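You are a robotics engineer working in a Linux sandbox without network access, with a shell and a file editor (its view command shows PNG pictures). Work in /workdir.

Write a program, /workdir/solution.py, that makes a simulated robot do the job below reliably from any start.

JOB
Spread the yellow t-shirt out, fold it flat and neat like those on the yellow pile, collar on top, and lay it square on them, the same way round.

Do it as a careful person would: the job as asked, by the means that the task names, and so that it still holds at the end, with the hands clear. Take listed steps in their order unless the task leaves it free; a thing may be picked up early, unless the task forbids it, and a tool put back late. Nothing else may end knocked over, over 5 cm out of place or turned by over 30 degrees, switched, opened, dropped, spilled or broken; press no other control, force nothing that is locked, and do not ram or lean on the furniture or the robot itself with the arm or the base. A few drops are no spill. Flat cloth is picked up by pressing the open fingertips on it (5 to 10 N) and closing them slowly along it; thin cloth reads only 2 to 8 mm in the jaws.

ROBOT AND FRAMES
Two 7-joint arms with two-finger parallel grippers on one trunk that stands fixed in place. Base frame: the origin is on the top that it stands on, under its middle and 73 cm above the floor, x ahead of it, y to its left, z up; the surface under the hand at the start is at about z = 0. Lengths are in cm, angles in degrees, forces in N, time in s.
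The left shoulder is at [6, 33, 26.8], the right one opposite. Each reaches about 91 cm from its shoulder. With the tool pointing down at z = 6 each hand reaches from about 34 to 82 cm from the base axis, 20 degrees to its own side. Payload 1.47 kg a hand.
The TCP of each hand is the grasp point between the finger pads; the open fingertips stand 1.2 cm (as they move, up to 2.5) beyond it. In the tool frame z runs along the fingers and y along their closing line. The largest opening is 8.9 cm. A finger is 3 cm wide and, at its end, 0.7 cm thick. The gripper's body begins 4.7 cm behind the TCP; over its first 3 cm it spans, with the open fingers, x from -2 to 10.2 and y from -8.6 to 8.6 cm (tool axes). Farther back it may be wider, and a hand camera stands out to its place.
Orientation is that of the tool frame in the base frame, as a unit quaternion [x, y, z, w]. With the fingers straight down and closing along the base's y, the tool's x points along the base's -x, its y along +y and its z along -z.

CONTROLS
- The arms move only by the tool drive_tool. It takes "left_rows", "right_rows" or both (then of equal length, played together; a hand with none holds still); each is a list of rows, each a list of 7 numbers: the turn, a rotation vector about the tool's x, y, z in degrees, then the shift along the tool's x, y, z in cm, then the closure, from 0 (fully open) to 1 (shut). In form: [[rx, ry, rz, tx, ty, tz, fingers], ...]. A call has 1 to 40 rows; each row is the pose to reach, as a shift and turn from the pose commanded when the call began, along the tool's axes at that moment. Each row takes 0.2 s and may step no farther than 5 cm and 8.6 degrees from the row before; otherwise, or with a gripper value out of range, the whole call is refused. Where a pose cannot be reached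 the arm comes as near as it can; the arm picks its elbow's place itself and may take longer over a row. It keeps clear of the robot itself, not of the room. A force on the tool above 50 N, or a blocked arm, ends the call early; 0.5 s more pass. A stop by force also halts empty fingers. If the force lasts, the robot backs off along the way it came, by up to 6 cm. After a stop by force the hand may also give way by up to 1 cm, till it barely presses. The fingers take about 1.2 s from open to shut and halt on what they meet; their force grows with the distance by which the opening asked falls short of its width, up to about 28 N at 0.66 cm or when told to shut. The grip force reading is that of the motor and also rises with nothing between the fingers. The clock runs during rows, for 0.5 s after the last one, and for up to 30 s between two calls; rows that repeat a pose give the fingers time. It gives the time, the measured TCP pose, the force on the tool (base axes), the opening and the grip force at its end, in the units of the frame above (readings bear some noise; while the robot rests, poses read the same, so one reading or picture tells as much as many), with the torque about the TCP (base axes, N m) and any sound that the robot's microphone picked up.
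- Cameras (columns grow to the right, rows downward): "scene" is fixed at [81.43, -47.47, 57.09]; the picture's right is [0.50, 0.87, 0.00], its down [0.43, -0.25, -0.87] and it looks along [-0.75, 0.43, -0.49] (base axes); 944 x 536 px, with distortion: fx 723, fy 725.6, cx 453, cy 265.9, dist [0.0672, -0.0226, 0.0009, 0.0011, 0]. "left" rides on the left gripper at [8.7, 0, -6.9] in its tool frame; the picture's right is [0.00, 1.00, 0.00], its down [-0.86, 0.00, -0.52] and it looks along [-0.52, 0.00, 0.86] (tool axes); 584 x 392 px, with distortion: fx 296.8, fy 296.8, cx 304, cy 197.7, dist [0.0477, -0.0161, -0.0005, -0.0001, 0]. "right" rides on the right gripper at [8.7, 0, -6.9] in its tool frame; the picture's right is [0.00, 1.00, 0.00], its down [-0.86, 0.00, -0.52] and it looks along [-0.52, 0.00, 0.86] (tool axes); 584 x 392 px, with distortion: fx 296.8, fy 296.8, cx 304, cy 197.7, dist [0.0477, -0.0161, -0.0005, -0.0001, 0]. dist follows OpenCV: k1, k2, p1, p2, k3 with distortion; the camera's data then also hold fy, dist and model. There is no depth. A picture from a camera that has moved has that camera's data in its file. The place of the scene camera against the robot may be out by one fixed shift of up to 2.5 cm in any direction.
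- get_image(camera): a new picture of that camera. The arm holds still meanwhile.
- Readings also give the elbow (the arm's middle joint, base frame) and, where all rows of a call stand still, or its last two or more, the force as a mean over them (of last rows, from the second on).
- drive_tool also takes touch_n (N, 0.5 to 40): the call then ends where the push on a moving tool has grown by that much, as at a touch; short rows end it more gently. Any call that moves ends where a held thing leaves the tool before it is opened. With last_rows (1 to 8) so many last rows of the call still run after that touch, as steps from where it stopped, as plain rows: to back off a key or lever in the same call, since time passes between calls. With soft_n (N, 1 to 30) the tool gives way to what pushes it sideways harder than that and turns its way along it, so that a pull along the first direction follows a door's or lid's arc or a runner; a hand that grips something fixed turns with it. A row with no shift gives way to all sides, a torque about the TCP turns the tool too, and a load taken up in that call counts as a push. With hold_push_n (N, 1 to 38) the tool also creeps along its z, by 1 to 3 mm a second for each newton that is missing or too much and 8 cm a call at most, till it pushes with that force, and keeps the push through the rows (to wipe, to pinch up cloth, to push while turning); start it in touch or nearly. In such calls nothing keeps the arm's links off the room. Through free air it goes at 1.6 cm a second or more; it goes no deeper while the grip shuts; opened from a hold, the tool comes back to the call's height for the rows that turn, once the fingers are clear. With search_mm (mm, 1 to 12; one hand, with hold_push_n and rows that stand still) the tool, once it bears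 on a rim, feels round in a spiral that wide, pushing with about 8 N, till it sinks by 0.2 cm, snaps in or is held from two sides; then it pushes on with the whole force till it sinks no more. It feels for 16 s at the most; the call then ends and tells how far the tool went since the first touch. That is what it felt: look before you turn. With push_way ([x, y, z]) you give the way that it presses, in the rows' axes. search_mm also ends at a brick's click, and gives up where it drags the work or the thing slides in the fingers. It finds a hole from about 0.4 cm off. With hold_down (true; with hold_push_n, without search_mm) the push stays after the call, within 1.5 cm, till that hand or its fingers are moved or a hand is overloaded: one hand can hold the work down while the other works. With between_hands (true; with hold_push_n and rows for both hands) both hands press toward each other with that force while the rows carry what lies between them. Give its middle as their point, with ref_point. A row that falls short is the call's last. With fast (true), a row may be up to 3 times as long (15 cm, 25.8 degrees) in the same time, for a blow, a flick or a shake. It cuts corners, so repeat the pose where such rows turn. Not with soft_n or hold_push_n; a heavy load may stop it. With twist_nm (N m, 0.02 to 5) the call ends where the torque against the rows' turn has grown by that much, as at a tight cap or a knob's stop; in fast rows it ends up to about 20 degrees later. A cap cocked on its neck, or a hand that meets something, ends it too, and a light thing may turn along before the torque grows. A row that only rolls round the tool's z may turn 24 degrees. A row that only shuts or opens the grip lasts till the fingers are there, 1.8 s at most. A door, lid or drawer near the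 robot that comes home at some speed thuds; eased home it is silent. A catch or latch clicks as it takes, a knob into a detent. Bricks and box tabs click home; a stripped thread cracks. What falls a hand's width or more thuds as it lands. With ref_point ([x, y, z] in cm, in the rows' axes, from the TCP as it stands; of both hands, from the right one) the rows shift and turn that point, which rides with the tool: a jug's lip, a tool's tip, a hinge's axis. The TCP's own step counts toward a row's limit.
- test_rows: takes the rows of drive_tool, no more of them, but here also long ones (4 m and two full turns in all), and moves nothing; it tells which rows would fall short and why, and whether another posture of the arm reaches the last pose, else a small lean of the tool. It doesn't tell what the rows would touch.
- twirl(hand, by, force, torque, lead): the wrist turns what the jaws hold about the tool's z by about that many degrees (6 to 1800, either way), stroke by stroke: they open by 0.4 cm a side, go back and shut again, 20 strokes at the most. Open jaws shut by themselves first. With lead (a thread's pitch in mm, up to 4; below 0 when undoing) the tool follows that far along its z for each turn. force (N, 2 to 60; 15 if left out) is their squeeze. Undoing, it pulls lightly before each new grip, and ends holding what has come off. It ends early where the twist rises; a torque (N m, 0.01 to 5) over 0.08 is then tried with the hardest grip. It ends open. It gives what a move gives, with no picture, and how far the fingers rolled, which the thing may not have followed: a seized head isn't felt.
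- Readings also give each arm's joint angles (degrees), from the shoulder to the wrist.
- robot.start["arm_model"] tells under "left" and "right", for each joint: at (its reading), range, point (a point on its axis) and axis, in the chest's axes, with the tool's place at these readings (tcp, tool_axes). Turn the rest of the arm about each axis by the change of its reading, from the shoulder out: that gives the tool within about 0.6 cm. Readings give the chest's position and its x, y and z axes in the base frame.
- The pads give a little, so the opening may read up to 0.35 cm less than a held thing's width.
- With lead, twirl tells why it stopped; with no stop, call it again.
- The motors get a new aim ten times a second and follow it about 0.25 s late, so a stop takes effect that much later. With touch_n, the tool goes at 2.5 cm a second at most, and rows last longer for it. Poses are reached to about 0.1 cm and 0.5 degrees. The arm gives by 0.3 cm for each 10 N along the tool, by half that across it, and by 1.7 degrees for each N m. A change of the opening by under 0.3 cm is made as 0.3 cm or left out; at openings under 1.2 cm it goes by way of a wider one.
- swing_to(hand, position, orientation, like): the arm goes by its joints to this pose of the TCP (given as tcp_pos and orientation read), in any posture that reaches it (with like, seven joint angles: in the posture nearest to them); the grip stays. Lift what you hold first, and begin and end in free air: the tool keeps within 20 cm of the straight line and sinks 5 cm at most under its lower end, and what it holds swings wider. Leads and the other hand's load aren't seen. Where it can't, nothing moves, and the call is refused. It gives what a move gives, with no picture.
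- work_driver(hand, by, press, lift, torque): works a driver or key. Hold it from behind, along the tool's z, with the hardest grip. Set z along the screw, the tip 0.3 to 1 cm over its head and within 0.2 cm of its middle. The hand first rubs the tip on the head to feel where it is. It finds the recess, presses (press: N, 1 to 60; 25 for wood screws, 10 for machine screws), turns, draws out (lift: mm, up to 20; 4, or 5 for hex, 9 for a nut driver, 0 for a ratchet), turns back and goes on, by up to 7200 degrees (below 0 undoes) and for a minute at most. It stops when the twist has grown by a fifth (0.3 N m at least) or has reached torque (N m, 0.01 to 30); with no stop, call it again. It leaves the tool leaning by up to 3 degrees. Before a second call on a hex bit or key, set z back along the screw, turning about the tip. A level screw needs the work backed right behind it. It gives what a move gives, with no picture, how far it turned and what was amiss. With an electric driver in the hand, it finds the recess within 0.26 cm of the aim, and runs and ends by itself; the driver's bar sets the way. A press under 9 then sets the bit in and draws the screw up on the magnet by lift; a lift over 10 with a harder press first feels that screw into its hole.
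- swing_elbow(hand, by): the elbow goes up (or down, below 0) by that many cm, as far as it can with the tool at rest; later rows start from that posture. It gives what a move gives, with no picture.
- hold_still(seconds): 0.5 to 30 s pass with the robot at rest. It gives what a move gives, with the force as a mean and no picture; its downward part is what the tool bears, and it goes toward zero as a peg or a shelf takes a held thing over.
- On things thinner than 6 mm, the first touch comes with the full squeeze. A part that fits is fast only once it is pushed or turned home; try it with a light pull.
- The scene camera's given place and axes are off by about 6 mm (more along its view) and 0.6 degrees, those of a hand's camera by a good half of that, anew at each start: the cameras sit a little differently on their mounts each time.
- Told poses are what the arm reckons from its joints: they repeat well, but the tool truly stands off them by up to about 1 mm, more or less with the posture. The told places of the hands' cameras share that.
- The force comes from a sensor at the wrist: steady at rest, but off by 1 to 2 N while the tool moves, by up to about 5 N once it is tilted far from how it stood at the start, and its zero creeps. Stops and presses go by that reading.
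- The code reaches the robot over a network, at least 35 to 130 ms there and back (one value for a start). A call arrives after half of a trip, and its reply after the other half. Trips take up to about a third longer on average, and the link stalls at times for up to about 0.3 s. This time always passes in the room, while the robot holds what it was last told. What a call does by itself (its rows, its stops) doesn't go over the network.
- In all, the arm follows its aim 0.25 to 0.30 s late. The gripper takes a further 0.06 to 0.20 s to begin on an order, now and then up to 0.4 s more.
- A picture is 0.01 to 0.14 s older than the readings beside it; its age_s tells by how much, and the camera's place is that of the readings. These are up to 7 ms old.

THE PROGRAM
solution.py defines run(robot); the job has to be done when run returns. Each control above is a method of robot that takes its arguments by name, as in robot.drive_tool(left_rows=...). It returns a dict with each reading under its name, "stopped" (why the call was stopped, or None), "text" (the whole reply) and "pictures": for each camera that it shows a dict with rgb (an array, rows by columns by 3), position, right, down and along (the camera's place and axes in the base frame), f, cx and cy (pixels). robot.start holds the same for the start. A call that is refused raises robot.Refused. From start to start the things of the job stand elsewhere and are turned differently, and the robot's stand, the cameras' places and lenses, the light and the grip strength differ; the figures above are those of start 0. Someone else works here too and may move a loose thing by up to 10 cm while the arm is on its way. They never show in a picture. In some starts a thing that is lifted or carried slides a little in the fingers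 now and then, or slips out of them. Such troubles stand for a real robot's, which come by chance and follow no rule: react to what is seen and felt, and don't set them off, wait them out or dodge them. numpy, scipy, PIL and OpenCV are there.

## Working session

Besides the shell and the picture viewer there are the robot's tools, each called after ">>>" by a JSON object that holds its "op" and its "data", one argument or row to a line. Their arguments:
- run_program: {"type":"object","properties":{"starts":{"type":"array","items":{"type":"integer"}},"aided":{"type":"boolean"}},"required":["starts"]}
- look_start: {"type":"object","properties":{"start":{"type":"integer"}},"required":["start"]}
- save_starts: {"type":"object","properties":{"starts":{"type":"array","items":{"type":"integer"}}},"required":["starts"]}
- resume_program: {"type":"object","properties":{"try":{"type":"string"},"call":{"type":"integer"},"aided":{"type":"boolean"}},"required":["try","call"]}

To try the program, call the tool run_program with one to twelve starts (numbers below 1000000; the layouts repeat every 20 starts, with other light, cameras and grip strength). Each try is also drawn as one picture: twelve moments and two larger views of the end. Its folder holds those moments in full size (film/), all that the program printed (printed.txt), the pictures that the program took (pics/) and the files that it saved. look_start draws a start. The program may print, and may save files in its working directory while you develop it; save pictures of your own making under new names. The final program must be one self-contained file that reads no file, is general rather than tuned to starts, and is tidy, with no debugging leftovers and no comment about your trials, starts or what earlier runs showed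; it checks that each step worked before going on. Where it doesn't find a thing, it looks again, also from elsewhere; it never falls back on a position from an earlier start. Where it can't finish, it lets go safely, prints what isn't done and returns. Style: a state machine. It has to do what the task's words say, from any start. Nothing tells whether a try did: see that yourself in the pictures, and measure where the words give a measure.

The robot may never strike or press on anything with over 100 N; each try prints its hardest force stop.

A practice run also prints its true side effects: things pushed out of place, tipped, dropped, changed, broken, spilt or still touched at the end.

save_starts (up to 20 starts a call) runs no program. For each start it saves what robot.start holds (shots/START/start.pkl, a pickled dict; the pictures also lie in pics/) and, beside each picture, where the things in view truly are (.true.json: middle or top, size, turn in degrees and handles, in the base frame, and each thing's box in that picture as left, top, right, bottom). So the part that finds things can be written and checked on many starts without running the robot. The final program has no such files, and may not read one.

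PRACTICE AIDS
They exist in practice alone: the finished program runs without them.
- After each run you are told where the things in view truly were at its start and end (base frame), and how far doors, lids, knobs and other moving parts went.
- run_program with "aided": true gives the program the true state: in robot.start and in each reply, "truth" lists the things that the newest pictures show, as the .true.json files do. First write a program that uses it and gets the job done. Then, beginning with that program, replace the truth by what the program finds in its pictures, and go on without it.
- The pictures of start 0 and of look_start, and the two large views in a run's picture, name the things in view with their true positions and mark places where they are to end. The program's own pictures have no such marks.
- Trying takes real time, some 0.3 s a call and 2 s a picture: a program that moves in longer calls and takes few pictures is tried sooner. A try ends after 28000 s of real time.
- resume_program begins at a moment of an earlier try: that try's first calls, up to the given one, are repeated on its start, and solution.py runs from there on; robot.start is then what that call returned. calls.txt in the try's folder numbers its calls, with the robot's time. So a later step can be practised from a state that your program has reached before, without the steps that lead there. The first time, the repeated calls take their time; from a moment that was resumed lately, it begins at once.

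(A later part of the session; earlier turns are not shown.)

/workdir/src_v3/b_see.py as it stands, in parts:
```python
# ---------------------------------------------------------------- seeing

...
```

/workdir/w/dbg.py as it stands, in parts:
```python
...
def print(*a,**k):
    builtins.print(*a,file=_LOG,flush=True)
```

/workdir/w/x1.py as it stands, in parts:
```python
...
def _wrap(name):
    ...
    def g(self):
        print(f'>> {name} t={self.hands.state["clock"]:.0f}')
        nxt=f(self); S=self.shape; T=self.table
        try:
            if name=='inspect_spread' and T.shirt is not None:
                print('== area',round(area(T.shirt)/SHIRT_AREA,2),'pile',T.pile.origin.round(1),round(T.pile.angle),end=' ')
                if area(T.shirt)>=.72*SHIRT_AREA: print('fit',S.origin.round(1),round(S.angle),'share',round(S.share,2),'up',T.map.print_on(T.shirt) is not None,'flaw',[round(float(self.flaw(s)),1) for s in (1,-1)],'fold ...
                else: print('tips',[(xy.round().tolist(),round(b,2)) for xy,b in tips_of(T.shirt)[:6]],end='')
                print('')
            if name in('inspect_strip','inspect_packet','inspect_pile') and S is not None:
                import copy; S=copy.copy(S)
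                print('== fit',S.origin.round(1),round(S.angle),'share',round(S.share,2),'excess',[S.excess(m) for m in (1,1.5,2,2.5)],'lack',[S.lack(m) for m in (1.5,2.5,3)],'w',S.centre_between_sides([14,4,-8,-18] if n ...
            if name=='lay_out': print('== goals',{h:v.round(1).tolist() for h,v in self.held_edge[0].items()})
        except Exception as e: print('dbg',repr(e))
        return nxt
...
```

>>> {"op": "run_program", "data": {
  "starts": [0,1,3,4,7,8,9,11,12,14,15,17],
  "aided": true
}}

```text
start 0: the program ran to its end; ended at 550 s after 242 calls; force stops 0; side effects: none; picture: runs/023_start0/film.png
truly, at the start (base frame, cm): yellow t-shirt middle [29.6, -20.0, 2.8], its own corners (two of the hem, then the upper outer ends) [[25.3, -22.8, 0.2], [27.6, -17.1, 0.2], [23.9, -14.9, 1.0], [30.8, -26.7, 0.1]], the middle of its top edge [35.6, -18.2, 1.5], 21% lying open; candle tin lid middle [38.0, -44.0, 0.7], turned -90.0 degrees; gift candle tin middle [47.0, -44.0, 2.3], turned -90.0 degrees; gift candle middle [56.0, -44.0, 1.8], turned -90.0 degrees; leaf cloth middle [28.4, -61.2, 2.1], its own corners [[18.5, -60.0, 1.0], [27.3, -57.9, 0.1], [43.9, -54.9, 1.0], [28.4, -72.2, 0.2]], 28% lying open; folded yellow t-shirt middle [30.4, 26.4, 3.1], turned -82.0 degrees; folded yellow t-shirt middle [30.6, 26.1, 1.0], turned -84.0 degrees; pink gift tray middle [58.0, -62.5, 1.5], turned -90.0 degrees
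truly, at the end (base frame, cm): yellow t-shirt middle [29.2, 25.5, 5.2], its own corners (two of the hem, then the upper outer ends) [[39.9, 30.5, 5.1], [39.3, 24.8, 4.8], [32.6, 26.1, 4.6], [29.3, 21.4, 5.4]], the middle of its top edge [39.6, 28.7, 5.9], 28% lying open; candle tin lid middle [38.0, -44.0, 0.7], turned -90.0 degrees; leaf cloth middle [28.4, -61.2, 2.1], its own corners [[18.5, -60.0, 1.0], [27.3, -57.9, 0.1], [43.9, -54.9, 1.0], [28.4, -72.2, 0.2]], 28% lying open; gift candle tin middle [47.0, -44.0, 2.3], turned -90.0 degrees; gift candle middle [56.0, -44.0, 1.8], turned -90.0 degrees

start 1: the program ran to its end; ended at 694 s after 287 calls; force stops 1, the hardest at 56 N; side effects: none; picture: runs/023_start1/film.png
truly, at the start (base frame, cm): yellow t-shirt middle [32.7, -11.2, 2.8], its own corners (two of the hem, then the upper outer ends) [[29.2, -15.0, 0.2], [30.1, -8.9, 0.2], [25.9, -7.7, 1.0], [35.5, -17.6, 0.1]], the middle of its top edge [38.1, -8.1, 1.5], 20% lying open; gift candle tin middle [42.0, -39.0, 2.3], turned -90.0 degrees; gift candle middle [51.0, -39.0, 1.8], turned -90.0 degrees; candle tin lid middle [33.0, -39.0, 0.7], turned -90.0 degrees; pink gift tray middle [53.0, -57.5, 1.5], turned -90.0 degrees; leaf cloth middle [23.4, -56.2, 2.1], its own corners [[13.5, -55.0, 1.0], [22.3, -52.9, 0.1], [38.9, -49.9, 1.0], [23.4, -67.2, 0.2]], 28% lying open; folded yellow t-shirt middle [27.1, 23.4, 3.1], turned -83.0 degrees; folded yellow t-shirt middle [27.3, 23.0, 1.0], turned -85.0 degrees
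truly, at the end (base frame, cm): yellow t-shirt middle [42.0, -8.3, 0.7], its own corners (two of the hem, then the upper outer ends) [[49.2, -29.0, 2.4], [44.0, -29.7, 2.1], [45.7, 3.8, 1.5], [33.5, 0.1, 1.3]], the middle of its top edge [37.3, 10.7, 0.2], 49% lying open

start 3: the program ran to its end; ended at 475 s after 218 calls; force stops 0; side effects: none; picture: runs/023_start3/film.png
truly, at the start (base frame, cm): yellow t-shirt middle [29.9, -13.6, 2.8], its own corners (two of the hem, then the upper outer ends) [[25.7, -16.5, 0.2], [27.9, -10.7, 0.2], [24.1, -8.6, 1.0], [31.2, -20.3, 0.1]], the middle of its top edge [35.9, -11.8, 1.5], 20% lying open; candle tin lid middle [38.0, -44.0, 0.7], turned -90.0 degrees; gift candle tin middle [47.0, -44.0, 2.3], turned -90.0 degrees; gift candle middle [56.0, -44.0, 1.8], turned -90.0 degrees; leaf cloth middle [28.4, -61.2, 2.1], its own corners [[18.4, -60.0, 1.0], [27.3, -57.9, 0.1], [43.9, -54.9, 1.0], [28.4, -72.2, 0.2]], 28% lying open; folded yellow t-shirt middle [28.8, 19.9, 3.1], turned -94.0 degrees; folded yellow t-shirt middle [28.6, 18.6, 1.0], turned -97.0 degrees; pink gift tray middle [58.0, -62.5, 1.5], turned -90.0 degrees
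truly, at the end (base frame, cm): yellow t-shirt middle [27.8, 18.7, 5.4], its own corners (two of the hem, then the upper outer ends) [[38.3, 22.6, 5.7], [38.8, 14.8, 5.0], [27.1, 23.0, 5.9], [29.7, 13.4, 5.8]], the middle of its top edge [38.5, 20.1, 5.9], 26% lying open; candle tin lid middle [38.0, -44.0, 0.7], turned -90.0 degrees; leaf cloth middle [28.4, -61.2, 2.1], its own corners [[18.4, -60.0, 1.0], [27.3, -57.9, 0.1], [43.9, -54.9, 1.0], [28.4, -72.2, 0.2]], 28% lying open; gift candle tin middle [47.0, -44.0, 2.3], turned -90.0 degrees; gift candle middle [56.0, -44.0, 1.8], turned -90.0 degrees; pink gift tray middle [58.0, -62.5, 1.5], turned -90.0 degrees

start 4: the program ran to its end; ended at 389 s after 170 calls; force stops 1, the hardest at 50 N; side effects: tee pile was pushed out of place; picture: runs/023_start4/film.png
truly, at the start (base frame, cm): yellow t-shirt middle [27.0, -12.8, 2.8], its own corners (two of the hem, then the upper outer ends) [[23.3, -16.4, 0.2], [24.5, -10.4, 0.2], [20.4, -9.0, 1.0], [29.5, -19.3, 0.1]], the middle of its top edge [32.5, -10.0, 1.5], 20% lying open; gift candle middle [46.0, -44.0, 1.8], turned -90.0 degrees; gift candle tin middle [37.0, -44.0, 2.3], turned -90.0 degrees; candle tin lid middle [28.0, -44.0, 0.7], turned -90.0 degrees; pink gift tray middle [48.0, -62.5, 1.5], turned -90.0 degrees; folded yellow t-shirt middle [22.7, 15.5, 3.1], turned -101.0 degrees; folded yellow t-shirt middle [22.3, 14.4, 1.0], turned -104.0 degrees; leaf cloth middle [18.4, -61.2, 2.1], its own corners [[8.5, -60.0, 1.0], [17.3, -57.9, 0.1], [33.9, -54.9, 1.0], [18.4, -72.2, 0.2]], 28% lying open
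truly, at the end (base frame, cm): yellow t-shirt middle [20.8, 17.8, 5.5], its own corners (two of the hem, then the upper outer ends) [[30.0, 21.6, 5.2], [30.0, 15.8, 5.0], [23.8, 22.7, 5.1], [19.0, 16.8, 5.1]], the middle of its top edge [31.0, 20.5, 4.5], 25% lying open; folded yellow t-shirt middle [21.4, 18.1, 3.1], turned -87.0 degrees; folded yellow t-shirt middle [19.6, 21.0, 1.0], turned -116.0 degrees; gift candle tin middle [37.0, -44.0, 2.3], turned -90.0 degrees; gift candle middle [46.0, -44.0, 1.8], turned -90.0 degrees; candle tin lid middle [28.0, -44.0, 0.7], turned -90.0 degrees; pink gift tray middle [48.0, -62.5, 1.5], turned -90.0 degrees; leaf cloth middle [18.4, -61.2, 2.1], its own corners [[8.5, -60.0, 1.0], [17.3, -57.9, 0.1], [33.9, -54.9, 1.0], [18.4, -72.2, 0.2]], 28% lying open

start 7: the program ran to its end; ended at 534 s after 229 calls; force stops 0; side effects: none; picture: runs/023_start7/film.png
truly, at the start (base frame, cm): yellow t-shirt middle [37.1, -19.4, 2.8], its own corners (two of the hem, then the upper outer ends) [[33.3, -22.9, 0.2], [34.6, -16.9, 0.2], [30.5, -15.4, 1.0], [39.4, -25.9, 0.1]], the middle of its top edge [42.7, -16.7, 1.5], 20% lying open; candle tin lid middle [38.0, -44.0, 0.7], turned -90.0 degrees; leaf cloth middle [28.4, -61.2, 2.1], its own corners [[18.5, -60.0, 1.0], [27.3, -57.9, 0.1], [43.9, -54.9, 1.0], [28.4, -72.2, 0.2]], 28% lying open; gift candle tin middle [47.0, -44.0, 2.3], turned -90.0 degrees; gift candle middle [56.0, -44.0, 1.8], turned -90.0 degrees; pink gift tray middle [58.0, -62.5, 1.5], turned -90.0 degrees; folded yellow t-shirt middle [28.3, 26.4, 3.1], turned -83.0 degrees; folded yellow t-shirt middle [28.5, 26.0, 1.0], turned -86.0 degrees
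truly, at the end (base frame, cm): yellow t-shirt middle [27.9, 25.8, 5.3], its own corners (two of the hem, then the upper outer ends) [[38.8, 28.9, 5.3], [39.5, 25.7, 5.0], [30.0, 27.0, 4.7], [28.5, 18.5, 5.5]], the middle of its top edge [37.6, 28.5, 5.3], 26% lying open; candle tin lid middle [38.0, -44.0, 0.7], turned -90.0 degrees; leaf cloth middle [28.4, -61.2, 2.1], its own corners [[18.5, -60.0, 1.0], [27.3, -57.9, 0.1], [43.9, -54.9, 1.0], [28.4, -72.2, 0.2]], 28% lying open; gift candle tin middle [47.0, -44.0, 2.3], turned -90.0 degrees; pink gift tray middle [58.0, -62.5, 1.5], turned -90.0 degrees

start 8: the program ran to its end; ended at 689 s after 283 calls; force stops 1, the hardest at 50 N; side effects: none; picture: runs/023_start8/film.png
truly, at the start (base frame, cm): yellow t-shirt middle [33.3, -17.4, 2.8], its own corners (two of the hem, then the upper outer ends) [[29.4, -20.8, 0.2], [30.9, -14.8, 0.2], [26.9, -13.2, 1.0], [35.4, -24.0, 0.1]], the middle of its top edge [39.0, -14.9, 1.5], 20% lying open; gift candle tin middle [47.0, -44.0, 2.3], turned -90.0 degrees; candle tin lid middle [38.0, -44.0, 0.7], turned -90.0 degrees; gift candle middle [56.0, -44.0, 1.8], turned -90.0 degrees; leaf cloth middle [28.4, -61.2, 2.1], its own corners [[18.4, -60.0, 1.0], [27.3, -57.9, 0.1], [43.9, -54.9, 1.0], [28.4, -72.2, 0.2]], 28% lying open; folded yellow t-shirt middle [29.9, 16.4, 3.1], turned -105.0 degrees; pink gift tray middle [58.0, -62.5, 1.5], turned -90.0 degrees; folded yellow t-shirt middle [29.5, 15.6, 1.0], turned -107.0 degrees
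truly, at the end (base frame, cm): yellow t-shirt middle [40.9, -9.2, 0.7], its own corners (two of the hem, then the upper outer ends) [[62.8, -9.8, 1.1], [62.7, -14.9, 1.3], [31.7, -1.6, 1.4], [30.0, -12.2, 0.7]], the middle of its top edge [21.6, -7.3, 0.3], 51% lying open

start 9: the program ran to its end; ended at 448 s after 200 calls; force stops 0; side effects: none; picture: runs/023_start9/film.png
truly, at the start (base frame, cm): yellow t-shirt middle [36.0, -20.0, 2.8], its own corners (two of the hem, then the upper outer ends) [[32.2, -23.5, 0.2], [33.5, -17.5, 0.2], [29.5, -16.0, 1.0], [38.3, -26.5, 0.1]], the middle of its top edge [41.6, -17.3, 1.5], 20% lying open; candle tin lid middle [38.0, -44.0, 0.7], turned -90.0 degrees; gift candle tin middle [47.0, -44.0, 2.3], turned -90.0 degrees; gift candle middle [56.0, -44.0, 1.8], turned -90.0 degrees; leaf cloth middle [28.4, -61.2, 2.1], its own corners [[18.5, -60.0, 1.0], [27.3, -57.9, 0.1], [43.9, -54.9, 1.0], [28.4, -72.2, 0.2]], 28% lying open; folded yellow t-shirt middle [31.1, 20.5, 3.1], turned -95.0 degrees; folded yellow t-shirt middle [30.9, 19.3, 1.0], turned -97.0 degrees
truly, at the end (base frame, cm): yellow t-shirt middle [30.1, 19.9, 5.3], its own corners (two of the hem, then the upper outer ends) [[40.6, 21.4, 5.7], [40.2, 16.8, 4.7], [34.6, 18.6, 4.6], [30.4, 13.7, 5.5]], the middle of its top edge [40.7, 23.5, 6.1], 27% lying open; candle tin lid middle [38.0, -44.0, 0.7], turned -90.0 degrees; leaf cloth middle [28.4, -61.2, 2.1], its own corners [[18.5, -60.0, 1.0], [27.3, -57.9, 0.1], [43.9, -54.9, 1.0], [28.4, -72.2, 0.2]], 28% lying open; gift candle tin middle [47.0, -44.0, 2.3], turned -90.0 degrees

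start 11: the program ran to its end; ended at 433 s after 203 calls; force stops 0; side effects: none; picture: runs/023_start11/film.png
truly, at the start (base frame, cm): yellow t-shirt middle [35.0, -16.5, 2.8], its own corners (two of the hem, then the upper outer ends) [[31.3, -20.1, 0.2], [32.5, -14.1, 0.2], [28.4, -12.6, 1.0], [37.4, -23.0, 0.1]], the middle of its top edge [40.5, -13.7, 1.5], 20% lying open; gift candle tin middle [47.0, -44.0, 2.3], turned -90.0 degrees; candle tin lid middle [38.0, -44.0, 0.7], turned -90.0 degrees; gift candle middle [56.0, -44.0, 1.8], turned -90.0 degrees; leaf cloth middle [28.4, -61.2, 2.1], its own corners [[18.4, -60.0, 1.0], [27.3, -57.9, 0.1], [43.9, -54.9, 1.0], [28.4, -72.2, 0.2]], 28% lying open; pink gift tray middle [58.0, -62.5, 1.5], turned -90.0 degrees; folded yellow t-shirt middle [28.4, 25.9, 3.1], turned -102.0 degrees
truly, at the end (base frame, cm): yellow t-shirt middle [26.4, 25.2, 5.7], its own corners (two of the hem, then the upper outer ends) [[25.6, 15.2, 2.6], [35.8, 19.7, 4.9], [29.3, 27.0, 4.5], [26.7, 21.3, 6.8]], the middle of its top edge [37.8, 25.3, 4.3], 27% lying open; candle tin lid middle [38.0, -44.0, 0.7], turned -90.0 degrees; leaf cloth middle [28.4, -61.2, 2.1], its own corners [[18.4, -60.0, 1.0], [27.3, -57.9, 0.1], [43.9, -54.9, 1.0], [28.4, -72.2, 0.2]], 28% lying open; gift candle tin middle [47.0, -44.0, 2.3], turned -90.0 degrees; gift candle middle [56.0, -44.0, 1.8], turned -90.0 degrees; pink gift tray middle [58.0, -62.5, 1.5], turned -90.0 degrees

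start 12: the program ran to its end; ended at 704 s after 260 calls; force stops 0; side effects: none; picture: runs/023_start12/film.png
truly, at the start (base frame, cm): yellow t-shirt middle [30.8, -11.5, 2.8], its own corners (two of the hem, then the upper outer ends) [[26.6, -14.4, 0.2], [28.8, -8.6, 0.2], [25.0, -6.5, 1.0], [32.1, -18.2, 0.1]], the middle of its top edge [36.8, -9.6, 1.5], 20% lying open; gift candle tin middle [47.0, -44.0, 2.3], turned -90.0 degrees; gift candle middle [56.0, -44.0, 1.8], turned -90.0 degrees; candle tin lid middle [38.0, -44.0, 0.7], turned -90.0 degrees; pink gift tray middle [58.0, -62.5, 1.5], turned -90.0 degrees; folded yellow t-shirt middle [30.5, 25.4, 3.1], turned -77.0 degrees; leaf cloth middle [28.4, -61.2, 2.1], its own corners [[18.4, -60.0, 1.0], [27.3, -57.9, 0.1], [43.9, -54.9, 1.0], [28.4, -72.2, 0.2]], 28% lying open; folded yellow t-shirt middle [30.7, 25.2, 1.0], turned -80.0 degrees
truly, at the end (base frame, cm): yellow t-shirt middle [39.8, -5.1, 0.7], its own corners (two of the hem, then the upper outer ends) [[61.4, -5.9, 0.9], [60.8, -9.8, 0.7], [29.8, 2.3, 1.8], [28.7, -9.6, 1.0]], the middle of its top edge [21.0, -1.0, 0.2], 50% lying open

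start 14: the program ran to its end; ended at 531 s after 233 calls; force stops 0; side effects: none; picture: runs/023_start14/film.png
truly, at the start (base frame, cm): yellow t-shirt middle [30.4, -2.8, 2.8], its own corners (two of the hem, then the upper outer ends) [[26.2, -5.7, 0.2], [28.4, 0.1, 0.2], [24.6, 2.2, 1.0], [31.8, -9.5, 0.1]], the middle of its top edge [36.4, -0.9, 1.6], 20% lying open; folded yellow t-shirt middle [29.4, 37.8, 3.1], turned -90.0 degrees; candle tin lid middle [38.0, -34.0, 0.7], turned -90.0 degrees; folded yellow t-shirt middle [29.3, 36.9, 1.0], turned -93.0 degrees; gift candle tin middle [47.0, -34.0, 2.3], turned -90.0 degrees; gift candle middle [56.0, -34.0, 1.8], turned -90.0 degrees
truly, at the end (base frame, cm): yellow t-shirt middle [29.7, 37.6, 5.2], its own corners (two of the hem, then the upper outer ends) [[40.6, 40.0, 5.2], [41.1, 35.2, 5.0], [31.7, 41.7, 5.0], [29.0, 33.5, 5.5]], the middle of its top edge [40.1, 37.4, 4.8], 28% lying open; leaf cloth middle [28.4, -51.2, 2.1], its own corners [[18.5, -50.0, 1.0], [27.3, -47.9, 0.1], [43.9, -44.9, 1.0], [28.4, -62.2, 0.2]], 28% lying open; candle tin lid middle [38.0, -34.0, 0.7], turned -90.0 degrees; gift candle tin middle [47.0, -34.0, 2.3], turned -90.0 degrees; pink gift tray middle [58.0, -52.5, 1.5], turned -90.0 degrees; gift candle middle [56.0, -34.0, 1.8], turned -90.0 degrees

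start 15: the program ran to its end; ended at 706 s after 276 calls; force stops 0; side effects: none; picture: runs/023_start15/film.png
truly, at the start (base frame, cm): yellow t-shirt middle [31.3, -9.6, 2.8], its own corners (two of the hem, then the upper outer ends) [[27.2, -12.6, 0.2], [29.2, -6.8, 0.2], [25.4, -4.7, 1.0], [32.8, -16.3, 0.1]], the middle of its top edge [37.3, -7.6, 1.5], 20% lying open; candle tin lid middle [38.0, -34.0, 0.7], turned -90.0 degrees; gift candle tin middle [47.0, -34.0, 2.3], turned -90.0 degrees; gift candle middle [56.0, -34.0, 1.8], turned -90.0 degrees; leaf cloth middle [28.4, -51.2, 2.1], its own corners [[18.5, -50.0, 1.0], [27.3, -47.9, 0.1], [43.9, -44.9, 1.0], [28.4, -62.2, 0.2]], 28% lying open; folded yellow t-shirt middle [30.2, 33.3, 3.1], turned -94.0 degrees; folded yellow t-shirt middle [30.0, 32.1, 1.0], turned -96.0 degrees
truly, at the end (base frame, cm): yellow t-shirt middle [35.6, 1.5, 0.6], its own corners (two of the hem, then the upper outer ends) [[56.9, -14.1, 0.7], [28.5, -21.6, 0.6], [26.0, 1.3, 2.0], [55.0, 11.6, 1.0]], the middle of its top edge [31.5, 18.2, 0.3], 79% lying open

start 17: the program ran to its end; ended at 629 s after 268 calls; force stops 0; side effects: none; picture: runs/023_start17/film.png
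truly, at the start (base frame, cm): yellow t-shirt middle [32.4, -15.7, 2.8], its own corners (two of the hem, then the upper outer ends) [[28.5, -19.1, 0.2], [30.0, -13.1, 0.2], [26.0, -11.5, 1.0], [34.5, -22.3, 0.1]], the middle of its top edge [38.1, -13.1, 1.5], 20% lying open; candle tin lid middle [38.0, -39.0, 0.7], turned -90.0 degrees; gift candle tin middle [47.0, -39.0, 2.3], turned -90.0 degrees; gift candle middle [56.0, -39.0, 1.8], turned -90.0 degrees; leaf cloth middle [28.4, -56.2, 2.1], its own corners [[18.5, -55.0, 1.0], [27.3, -52.9, 0.1], [43.9, -49.9, 1.0], [28.4, -67.2, 0.2]], 28% lying open; folded yellow t-shirt middle [29.9, 24.7, 3.1], turned -102.0 degrees
truly, at the end (base frame, cm): yellow t-shirt middle [27.3, 25.2, 5.4], its own corners (two of the hem, then the upper outer ends) [[37.4, 28.2, 4.6], [32.0, 16.8, 5.2], [30.9, 30.1, 5.3], [28.1, 21.1, 5.2]], the middle of its top edge [37.5, 23.1, 4.3], 28% lying open; leaf cloth middle [28.4, -56.2, 2.1], its own corners [[18.5, -55.0, 1.0], [27.3, -52.9, 0.1], [43.9, -49.9, 1.0], [28.4, -67.2, 0.2]], 28% lying open; candle tin lid middle [38.0, -39.0, 0.7], turned -90.0 degrees; gift candle tin middle [47.0, -39.0, 2.3], turned -90.0 degrees; gift candle middle [56.0, -39.0, 1.8], turned -90.0 degrees; pink gift tray middle [58.0, -57.5, 1.5], turned -90.0 degrees
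```

```bash
cd /workdir; cat > w/st.py <<'E'
import sys,re
# state summary: st.py RUN starts...
for s in sys.argv[2:]:
    print('--------',s); line=''
    for l in open(f'/workdir/runs/{sys.argv[1]}_start{s}/log.txt'):
        l=l.strip().replace(', ',',')
        if l.startswith('>>'):
            n,t=l.split()[1],l.split('t=')[-1] if 't=' in l else ''
            if n.startswith('inspect') or n=='pat': print(line); line=''
            line+=f' {n.replace("inspect_","?")}@{t}'
        elif l.startswith('== goals') or not l or l.startswith('start'): pass
        elif l.startswith('=='): line+=' '+re.sub(r'pile \[.*?\] -?\d+','',l[2:])[:int(170)]
        elif l.startswith('#'):
            m=re.search(r'pic (right|scene).*top ([\d.]+)',l)
            if m and ('pat' in line or 'pile' in line or 'packet' in line or 'strip' in line): line+=f' T{m[2]}'
        else: line+=' !!'+l[:150]
    print(line)
E
python3 w/st.py 023 0 3 7 9 14 11
```

```text
-------- 0

 ?spread@0  area 0.21  !!tips [([39.0,-15.0],0.26),([20.0,-16.0],0.35),([29.0,-31.0],0.37),([39.0,-27.0],0.39),([20.0,-24.0],0.39),([28.0,-8.0],0.42)] draw_out@6 trail_out@24 trail_out@47 lay_diagonal@68
 ?spread@86  area 0.69  !!tips [([65.0,-33.0],0.27),([68.0,13.0],0.3),([32.0,-18.0],0.33),([42.0,-21.0],0.34),([39.0,4.0],0.36),([47.0,10.0],0.37)] take_tips@91 lay_out@112
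 ?spread@127  area 0.72  !!tips [([32.0,-27.0],0.25),([58.0,-21.0],0.29),([18.0,2.0],0.31),([60.0,4.0],0.33),([19.0,-4.0],0.42),([59.0,-15.0],0.45)] take_tips@129 lay_out@147
 ?spread@163  area 0.72  !!tips [([31.0,-29.0],0.25),([20.0,0.0],0.26),([56.0,-25.0],0.32),([60.0,4.0],0.34),([33.0,8.0],0.44),([58.0,-20.0],0.45)] take_tips@166 draw_out@166 trail_out@191 trail_out@219 lay_diagonal@238
 ?spread@254  area 0.56  !!tips [([63.0,-33.0],0.29),([39.0,-9.0],0.33),([68.0,17.0],0.35),([58.0,18.0],0.38),([49.0,10.0],0.42)] take_tips@257 lay_out@281
 ?spread@295  area 0.87  !!fit [43.4 -5.9] 97 share 0.48 up True flaw [0.2,1.5] foldable True take_edge@297 lay_out@318
 ?spread@332  area 1.01  !!fit [45.1 -8.3] 97 share 0.89 up False flaw [0.4,0.1] foldable True fold_sides@334
 ?strip@369 T2.2  fit [45.  -8.5] 98 share 0.99 excess [0.0,0.0,0.0,0.0] lack [0.0,0.0,0.0] w [18.8 18.6 18.4 18.2]  turn_strip@372
 ?strip@389 T2.1  fit [40.7 -5.2] 172 share 0.97 excess [0.0,0.0,0.0,0.0] lack [0.0,0.0,0.0] w [18.9 18.3 18.6 18.6]  fold_in_half@396
 ?packet@422 T4.6  fit [51.1 -6.8] -6 share 0.75 excess [2.375,0.8125,0.0,0.0] lack [0.0,0.0,0.0] w [19.1 19.6 19.5]  stack@426
 ?pile@460 T8.9  fit [30.5 25.8] 13 share 0.74 excess [0.25,0.0,0.0,0.0] lack [0.0,0.0,0.0] w [19.2 19.7 19.1] 
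 pat@ T8.9 T8.9 T7.3 T7.3 T7.3 T7.3 T7.4 T7.3 T7.2 T7.2 T7.2 T7.2 !!Done: the folded t-shirt lies on the pile.
-------- 3

 ?spread@0  area 0.21  !!tips [([39.0,-8.0],0.27),([29.0,-24.0],0.34),([39.0,-20.0],0.37),([21.0,-9.0],0.37),([20.0,-16.0],0.39),([24.0,-21.0],0.41)] draw_out@6 trail_out@23 trail_out@47 lay_diagonal@66
 ?spread@83  area 0.6  !!tips [([63.0,17.0],0.27),([51.0,-28.0],0.31),([66.0,-26.0],0.32),([35.0,3.0],0.33),([40.0,-5.0],0.36),([53.0,16.0],0.37)] take_tips@85 lay_out@104
 ?spread@118  area 0.81  !!fit [ 40.5 -11.8] 97 share 0.53 up False flaw [0.7,0.4] foldable True take_edge@122 lay_out@145
 ?spread@159  area 0.9  !!fit [ 42.8 -15.3] 102 share 0.67 up False flaw [0.5,1.5] foldable True take_edge@165 lay_out@188
 ?spread@203  area 0.95  !!fit [ 42.6 -14.2] 102 share 0.76 up False flaw [0.4,1.1] foldable True take_edge@208 lay_out@231
 ?spread@245  area 0.96  !!fit [ 42.2 -13.6] 103 share 0.87 up False flaw [0.4,0.9] foldable True fold_sides@250
 ?strip@290 T3.3  fit [ 41.9 -13.7] 102 share 0.9 excess [0.0,0.0,0.0,0.0] lack [0.0625,0.0,0.0] w [17.  17.3 17.6 17.2]  turn_strip@294
 ?strip@311 T3.3  fit [40.7 -5.8] 172 share 0.88 excess [0.0,0.0,0.0,0.0] lack [0.6875,0.0,0.0] w [17.  17.6 18.  17.5]  fold_in_half@321
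 ?packet@345 T4.0  fit [51.  -7.4] -7 share 0.93 excess [0.375,0.0,0.0,0.0] lack [0.0,0.0,0.0] w [17.8 18.1 17.8]  stack@350
 ?pile@384 T8.4  fit [28.5 19.2] -1 share 0.82 excess [0.25,0.0,0.0,0.0] lack [0.0,0.0,0.0] w [19.1 18.9 18.6] 
 pat@ T8.4 T8.4 T8.3 T8.1 T7.7 T7.7 T7.7 T7.7 T7.6 T7.6 T7.6 T7.6 !!Done: the folded t-shirt lies on the pile.
-------- 7

 ?spread@0  area 0.2  !!tips [([45.0,-13.0],0.27),([27.0,-17.0],0.36),([38.0,-30.0],0.38),([47.0,-26.0],0.38),([29.0,-24.0],0.4),([35.0,-8.0],0.42)] draw_out@5 trail_out@26 trail_out@54 lay_diagonal@76
 ?spread@94  area 0.65  !!tips [([64.0,23.0],0.26),([66.0,-27.0],0.31),([44.0,-18.0],0.35),([64.0,15.0],0.36),([34.0,-17.0],0.36),([37.0,5.0],0.36)] take_tips@98 lay_out@120
 ?spread@136  area 0.73  !!fit [41.7 -3.2] -116 share 0.36 up False flaw [2.5,4.8] foldable False take_edge@138 lay_out@158
 ?spread@174  area 0.7  !!tips [([65.0,-21.0],0.32),([60.0,-14.0],0.32),([20.0,2.0],0.33),([26.0,-24.0],0.38),([53.0,0.0],0.4),([45.0,6.0],0.41)] take_tips@181 lay_out@205
 ?spread@220  area 0.85  !!fit [ 40.  -11.5] 9 share 0.61 up True flaw [0.6,2.8] foldable False take_edge@223 lay_out@248
 ?spread@265  area 0.97  !!fit [43.3 -8.6] 96 share 0.87 up True flaw [0.6,0.6] foldable True take_edge@273 lay_out@296
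 ?spread@311  area 0.98  !!fit [42.4 -8.7] 98 share 0.93 up False flaw [0.4,0.4] foldable True fold_sides@314
 ?strip@356 T2.4  fit [41.7 -9.2] 98 share 0.89 excess [0.3125,0.0,0.0,0.0] lack [0.0,0.0,0.0] w [17.3 17.6 17.5 17. ]  turn_strip@358
 ?strip@375 T2.4  fit [40.  -4.7] 172 share 0.95 excess [0.125,0.0,0.0,0.0] lack [0.0,0.0,0.0] w [17.5 17.6 17.9 17.3]  fold_in_half@382
 ?packet@408 T3.8  fit [50.2 -6.4] -6 share 0.91 excess [0.375,0.0,0.0,0.0] lack [0.0,0.0,0.0] w [17.8 17.7 16.9]  stack@412
 ?pile@445 T8.1  fit [28.7 26.2] 8 share 0.95 excess [0.125,0.0,0.0,0.0] lack [0.0,0.0,0.0] w [17.8 17.8 18.3] 
 pat@ T8.1 T8.1 T7.4 T7.4 T7.4 T7.4 T7.4 T7.4 T7.3 T7.3 T7.3 T7.3 !!Done: the folded t-shirt lies on the pile.
-------- 9

 ?spread@0  area 0.21  !!tips [([44.0,-15.0],0.27),([26.0,-18.0],0.36),([46.0,-28.0],0.38),([36.0,-32.0],0.39),([27.0,-26.0],0.4),([38.0,-10.0],0.42)] draw_out@5 trail_out@23 trail_out@55 lay_diagonal@77
 ?spread@94  area 0.68  !!tips [([62.0,22.0],0.26),([68.0,-29.0],0.28),([64.0,12.0],0.34),([35.0,-20.0],0.35),([38.0,3.0],0.36),([44.0,-20.0],0.36)] take_tips@99 lay_out@120
 ?spread@136  area 0.79  !!fit [ 38.5 -15.3] 180 share 0.39 up False flaw [1.5,1.8] foldable False take_edge@140 lay_out@163
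 ?spread@179  area 0.95  !!fit [ 40.2 -14.4] 108 share 0.79 up True flaw [0.5,0.3] foldable True take_edge@182 lay_out@206
 ?spread@220  area 0.99  !!fit [ 43.8 -13.1] 105 share 0.8 up False flaw [0.2,0.6] foldable True fold_sides@225
 ?strip@264 T3.2  fit [ 43.  -14.1] 105 share 0.87 excess [2.0625,0.75,0.0,0.0] lack [1.5,0.0,0.0] w [18.  18.5 18.3 17.3]  turn_strip@266
 ?strip@285 T3.4  fit [39.3 -5.2] 171 share 0.83 excess [0.0,0.0,0.0,0.0] lack [6.1875,0.0,0.0] w [18.4 18.4 18.4 17.8]  fold_in_half@289
 ?packet@314 T4.6  fit [51.8 -7.3] -6 share 0.88 excess [0.25,0.0,0.0,0.0] lack [0.0,0.0,0.0] w [18.5 18.3 18. ]  stack@319
 ?pile@354 T7.9  fit [30.6 19.9] 2 share 0.84 excess [0.4375,0.0,0.0,0.0] lack [0.0,0.0,0.0] w [18.9 18.9 18.7] 
 pat@ T7.9 T7.9 T7.9 T7.9 T7.9 T7.9 T7.8 T7.8 T7.8 T7.8 T7.8 T7.8 !!Not done: the t-shirt does not lie square on the pile.
-------- 14

 ?spread@0  area 0.21  !!tips [([39.0,2.0],0.28),([30.0,-13.0],0.34),([27.0,8.0],0.36),([34.0,8.0],0.37),([40.0,-9.0],0.38),([21.0,-5.0],0.39)] draw_out@4 trail_out@23 trail_out@46 lay_diagonal@70
 ?spread@88  area 0.7  !!tips [([66.0,22.0],0.26),([63.0,-26.0],0.35),([32.0,-14.0],0.35),([44.0,16.0],0.36),([41.0,-15.0],0.36),([36.0,7.0],0.38)] take_tips@93 lay_out@117
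 ?spread@132  area 0.74  !!fit [39.9  6.3] -118 share 0.39 up False flaw [2.7,4.7] foldable False take_edge@134 lay_out@160
 ?spread@179  area 0.89  !!fit [40.5  3.6] -62 share 0.66 up False flaw [3.0,0.7] foldable False take_edge@186 lay_out@207
 ?spread@224  area 0.83  !!fit [38.6 -2.2] 0 share 0.47 up True flaw [0.2,2.4] foldable False take_edge@226 lay_out@245
 ?spread@259  area 0.97  !!fit [40.4  0.3] 91 share 0.81 up True flaw [0.5,0.6] foldable True take_edge@265 lay_out@287
 ?spread@302  area 0.99  !!fit [41.2  1.2] 90 share 0.79 up False flaw [0.3,0.3] foldable True fold_sides@304
 ?strip@345 T3.0  fit [42.1  0.9] 86 share 0.98 excess [0.0,0.0,0.0,0.0] lack [0.0,0.0,0.0] w [18.7 18.7 18.2 17.7]  turn_strip@349
 ?strip@368 T3.0  fit [40.  -4.7] 172 share 0.99 excess [0.0,0.0,0.0,0.0] lack [0.0,0.0,0.0] w [18.5 19.1 18.8 18.1]  fold_in_half@375
 ?packet@398 T3.4  fit [50.2 -6.2] -7 share 0.82 excess [0.9375,0.0,0.0,0.0] lack [0.0,0.0,0.0] w [19.1 19.  18.3]  stack@403
 ?pile@438 T7.7  fit [31.5 37.6] -5 share 0.62 excess [30.125,14.4375,4.6875,1.25] lack [0.0,0.0,0.0] w [19.8 19.4 19.5] 
 pat@ T7.7 T7.7 T7.5 T7.5 T7.3 T7.3 T7.2 T7.2 T7.1 T7.1 T7.1 T7.1 !!Not done: the t-shirt does not lie square on the pile.
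-------- 11

 ?spread@0  area 0.21  !!tips [([43.0,-10.0],0.28),([25.0,-14.0],0.36),([36.0,-28.0],0.36),([46.0,-23.0],0.38),([27.0,-22.0],0.41),([38.0,-5.0],0.42)] draw_out@6 trail_out@26 trail_out@50 lay_diagonal@69
 ?spread@86  area 0.73  !!fit [55.7 -3.6] 142 share 0.58 up False flaw [0.4,5.6] foldable False take_edge@92 lay_out@121
 ?spread@135  area 0.95  !!fit [43.1 -8.9] 99 share 0.73 up False flaw [0.2,1.5] foldable True take_edge@137 lay_out@156
 ?spread@170  area 0.96  !!fit [43.1 -9.9] 97 share 0.74 up False flaw [0.3,1.3] foldable True take_edge@172 lay_out@190
 ?spread@205  area 0.96  !!fit [ 43.2 -10. ] 98 share 0.69 up False flaw [0.3,1.1] foldable True fold_sides@208
 ?strip@244 T4.3  fit [ 42.7 -10.2] 96 share 0.85 excess [0.0,0.0,0.0,0.0] lack [5.4375,0.75,0.0625] w [18.4 18.8 18.3 16.7]  turn_strip@247
 ?strip@264 T3.9  fit [40.7 -5. ] 171 share 0.85 excess [0.0,0.0,0.0,0.0] lack [8.4375,1.125,0.1875] w [18.2 18.8 19.1 15.6]  fold_in_half@271
 ?packet@295 T3.8  fit [51.1 -6.6] -15 share 0.71 excess [5.875,1.8125,0.25,0.0] lack [0.0,0.0,0.0] w [19.6 18.8 17.6]  stack@300
 ?pile@343 T8.9  fit [28.2 26.7] -14 share 0.8 excess [8.0625,2.0,0.0,0.0] lack [0.0,0.0,0.0] w [19.1 20.3 18.4] 
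 pat@ T8.9 T8.9 T8.8 T8.8 T8.6 T8.3 T8.3 T8.3 T8.3 T8.3 T8.3 T8.3 !!Done: the folded t-shirt lies on the pile.
```

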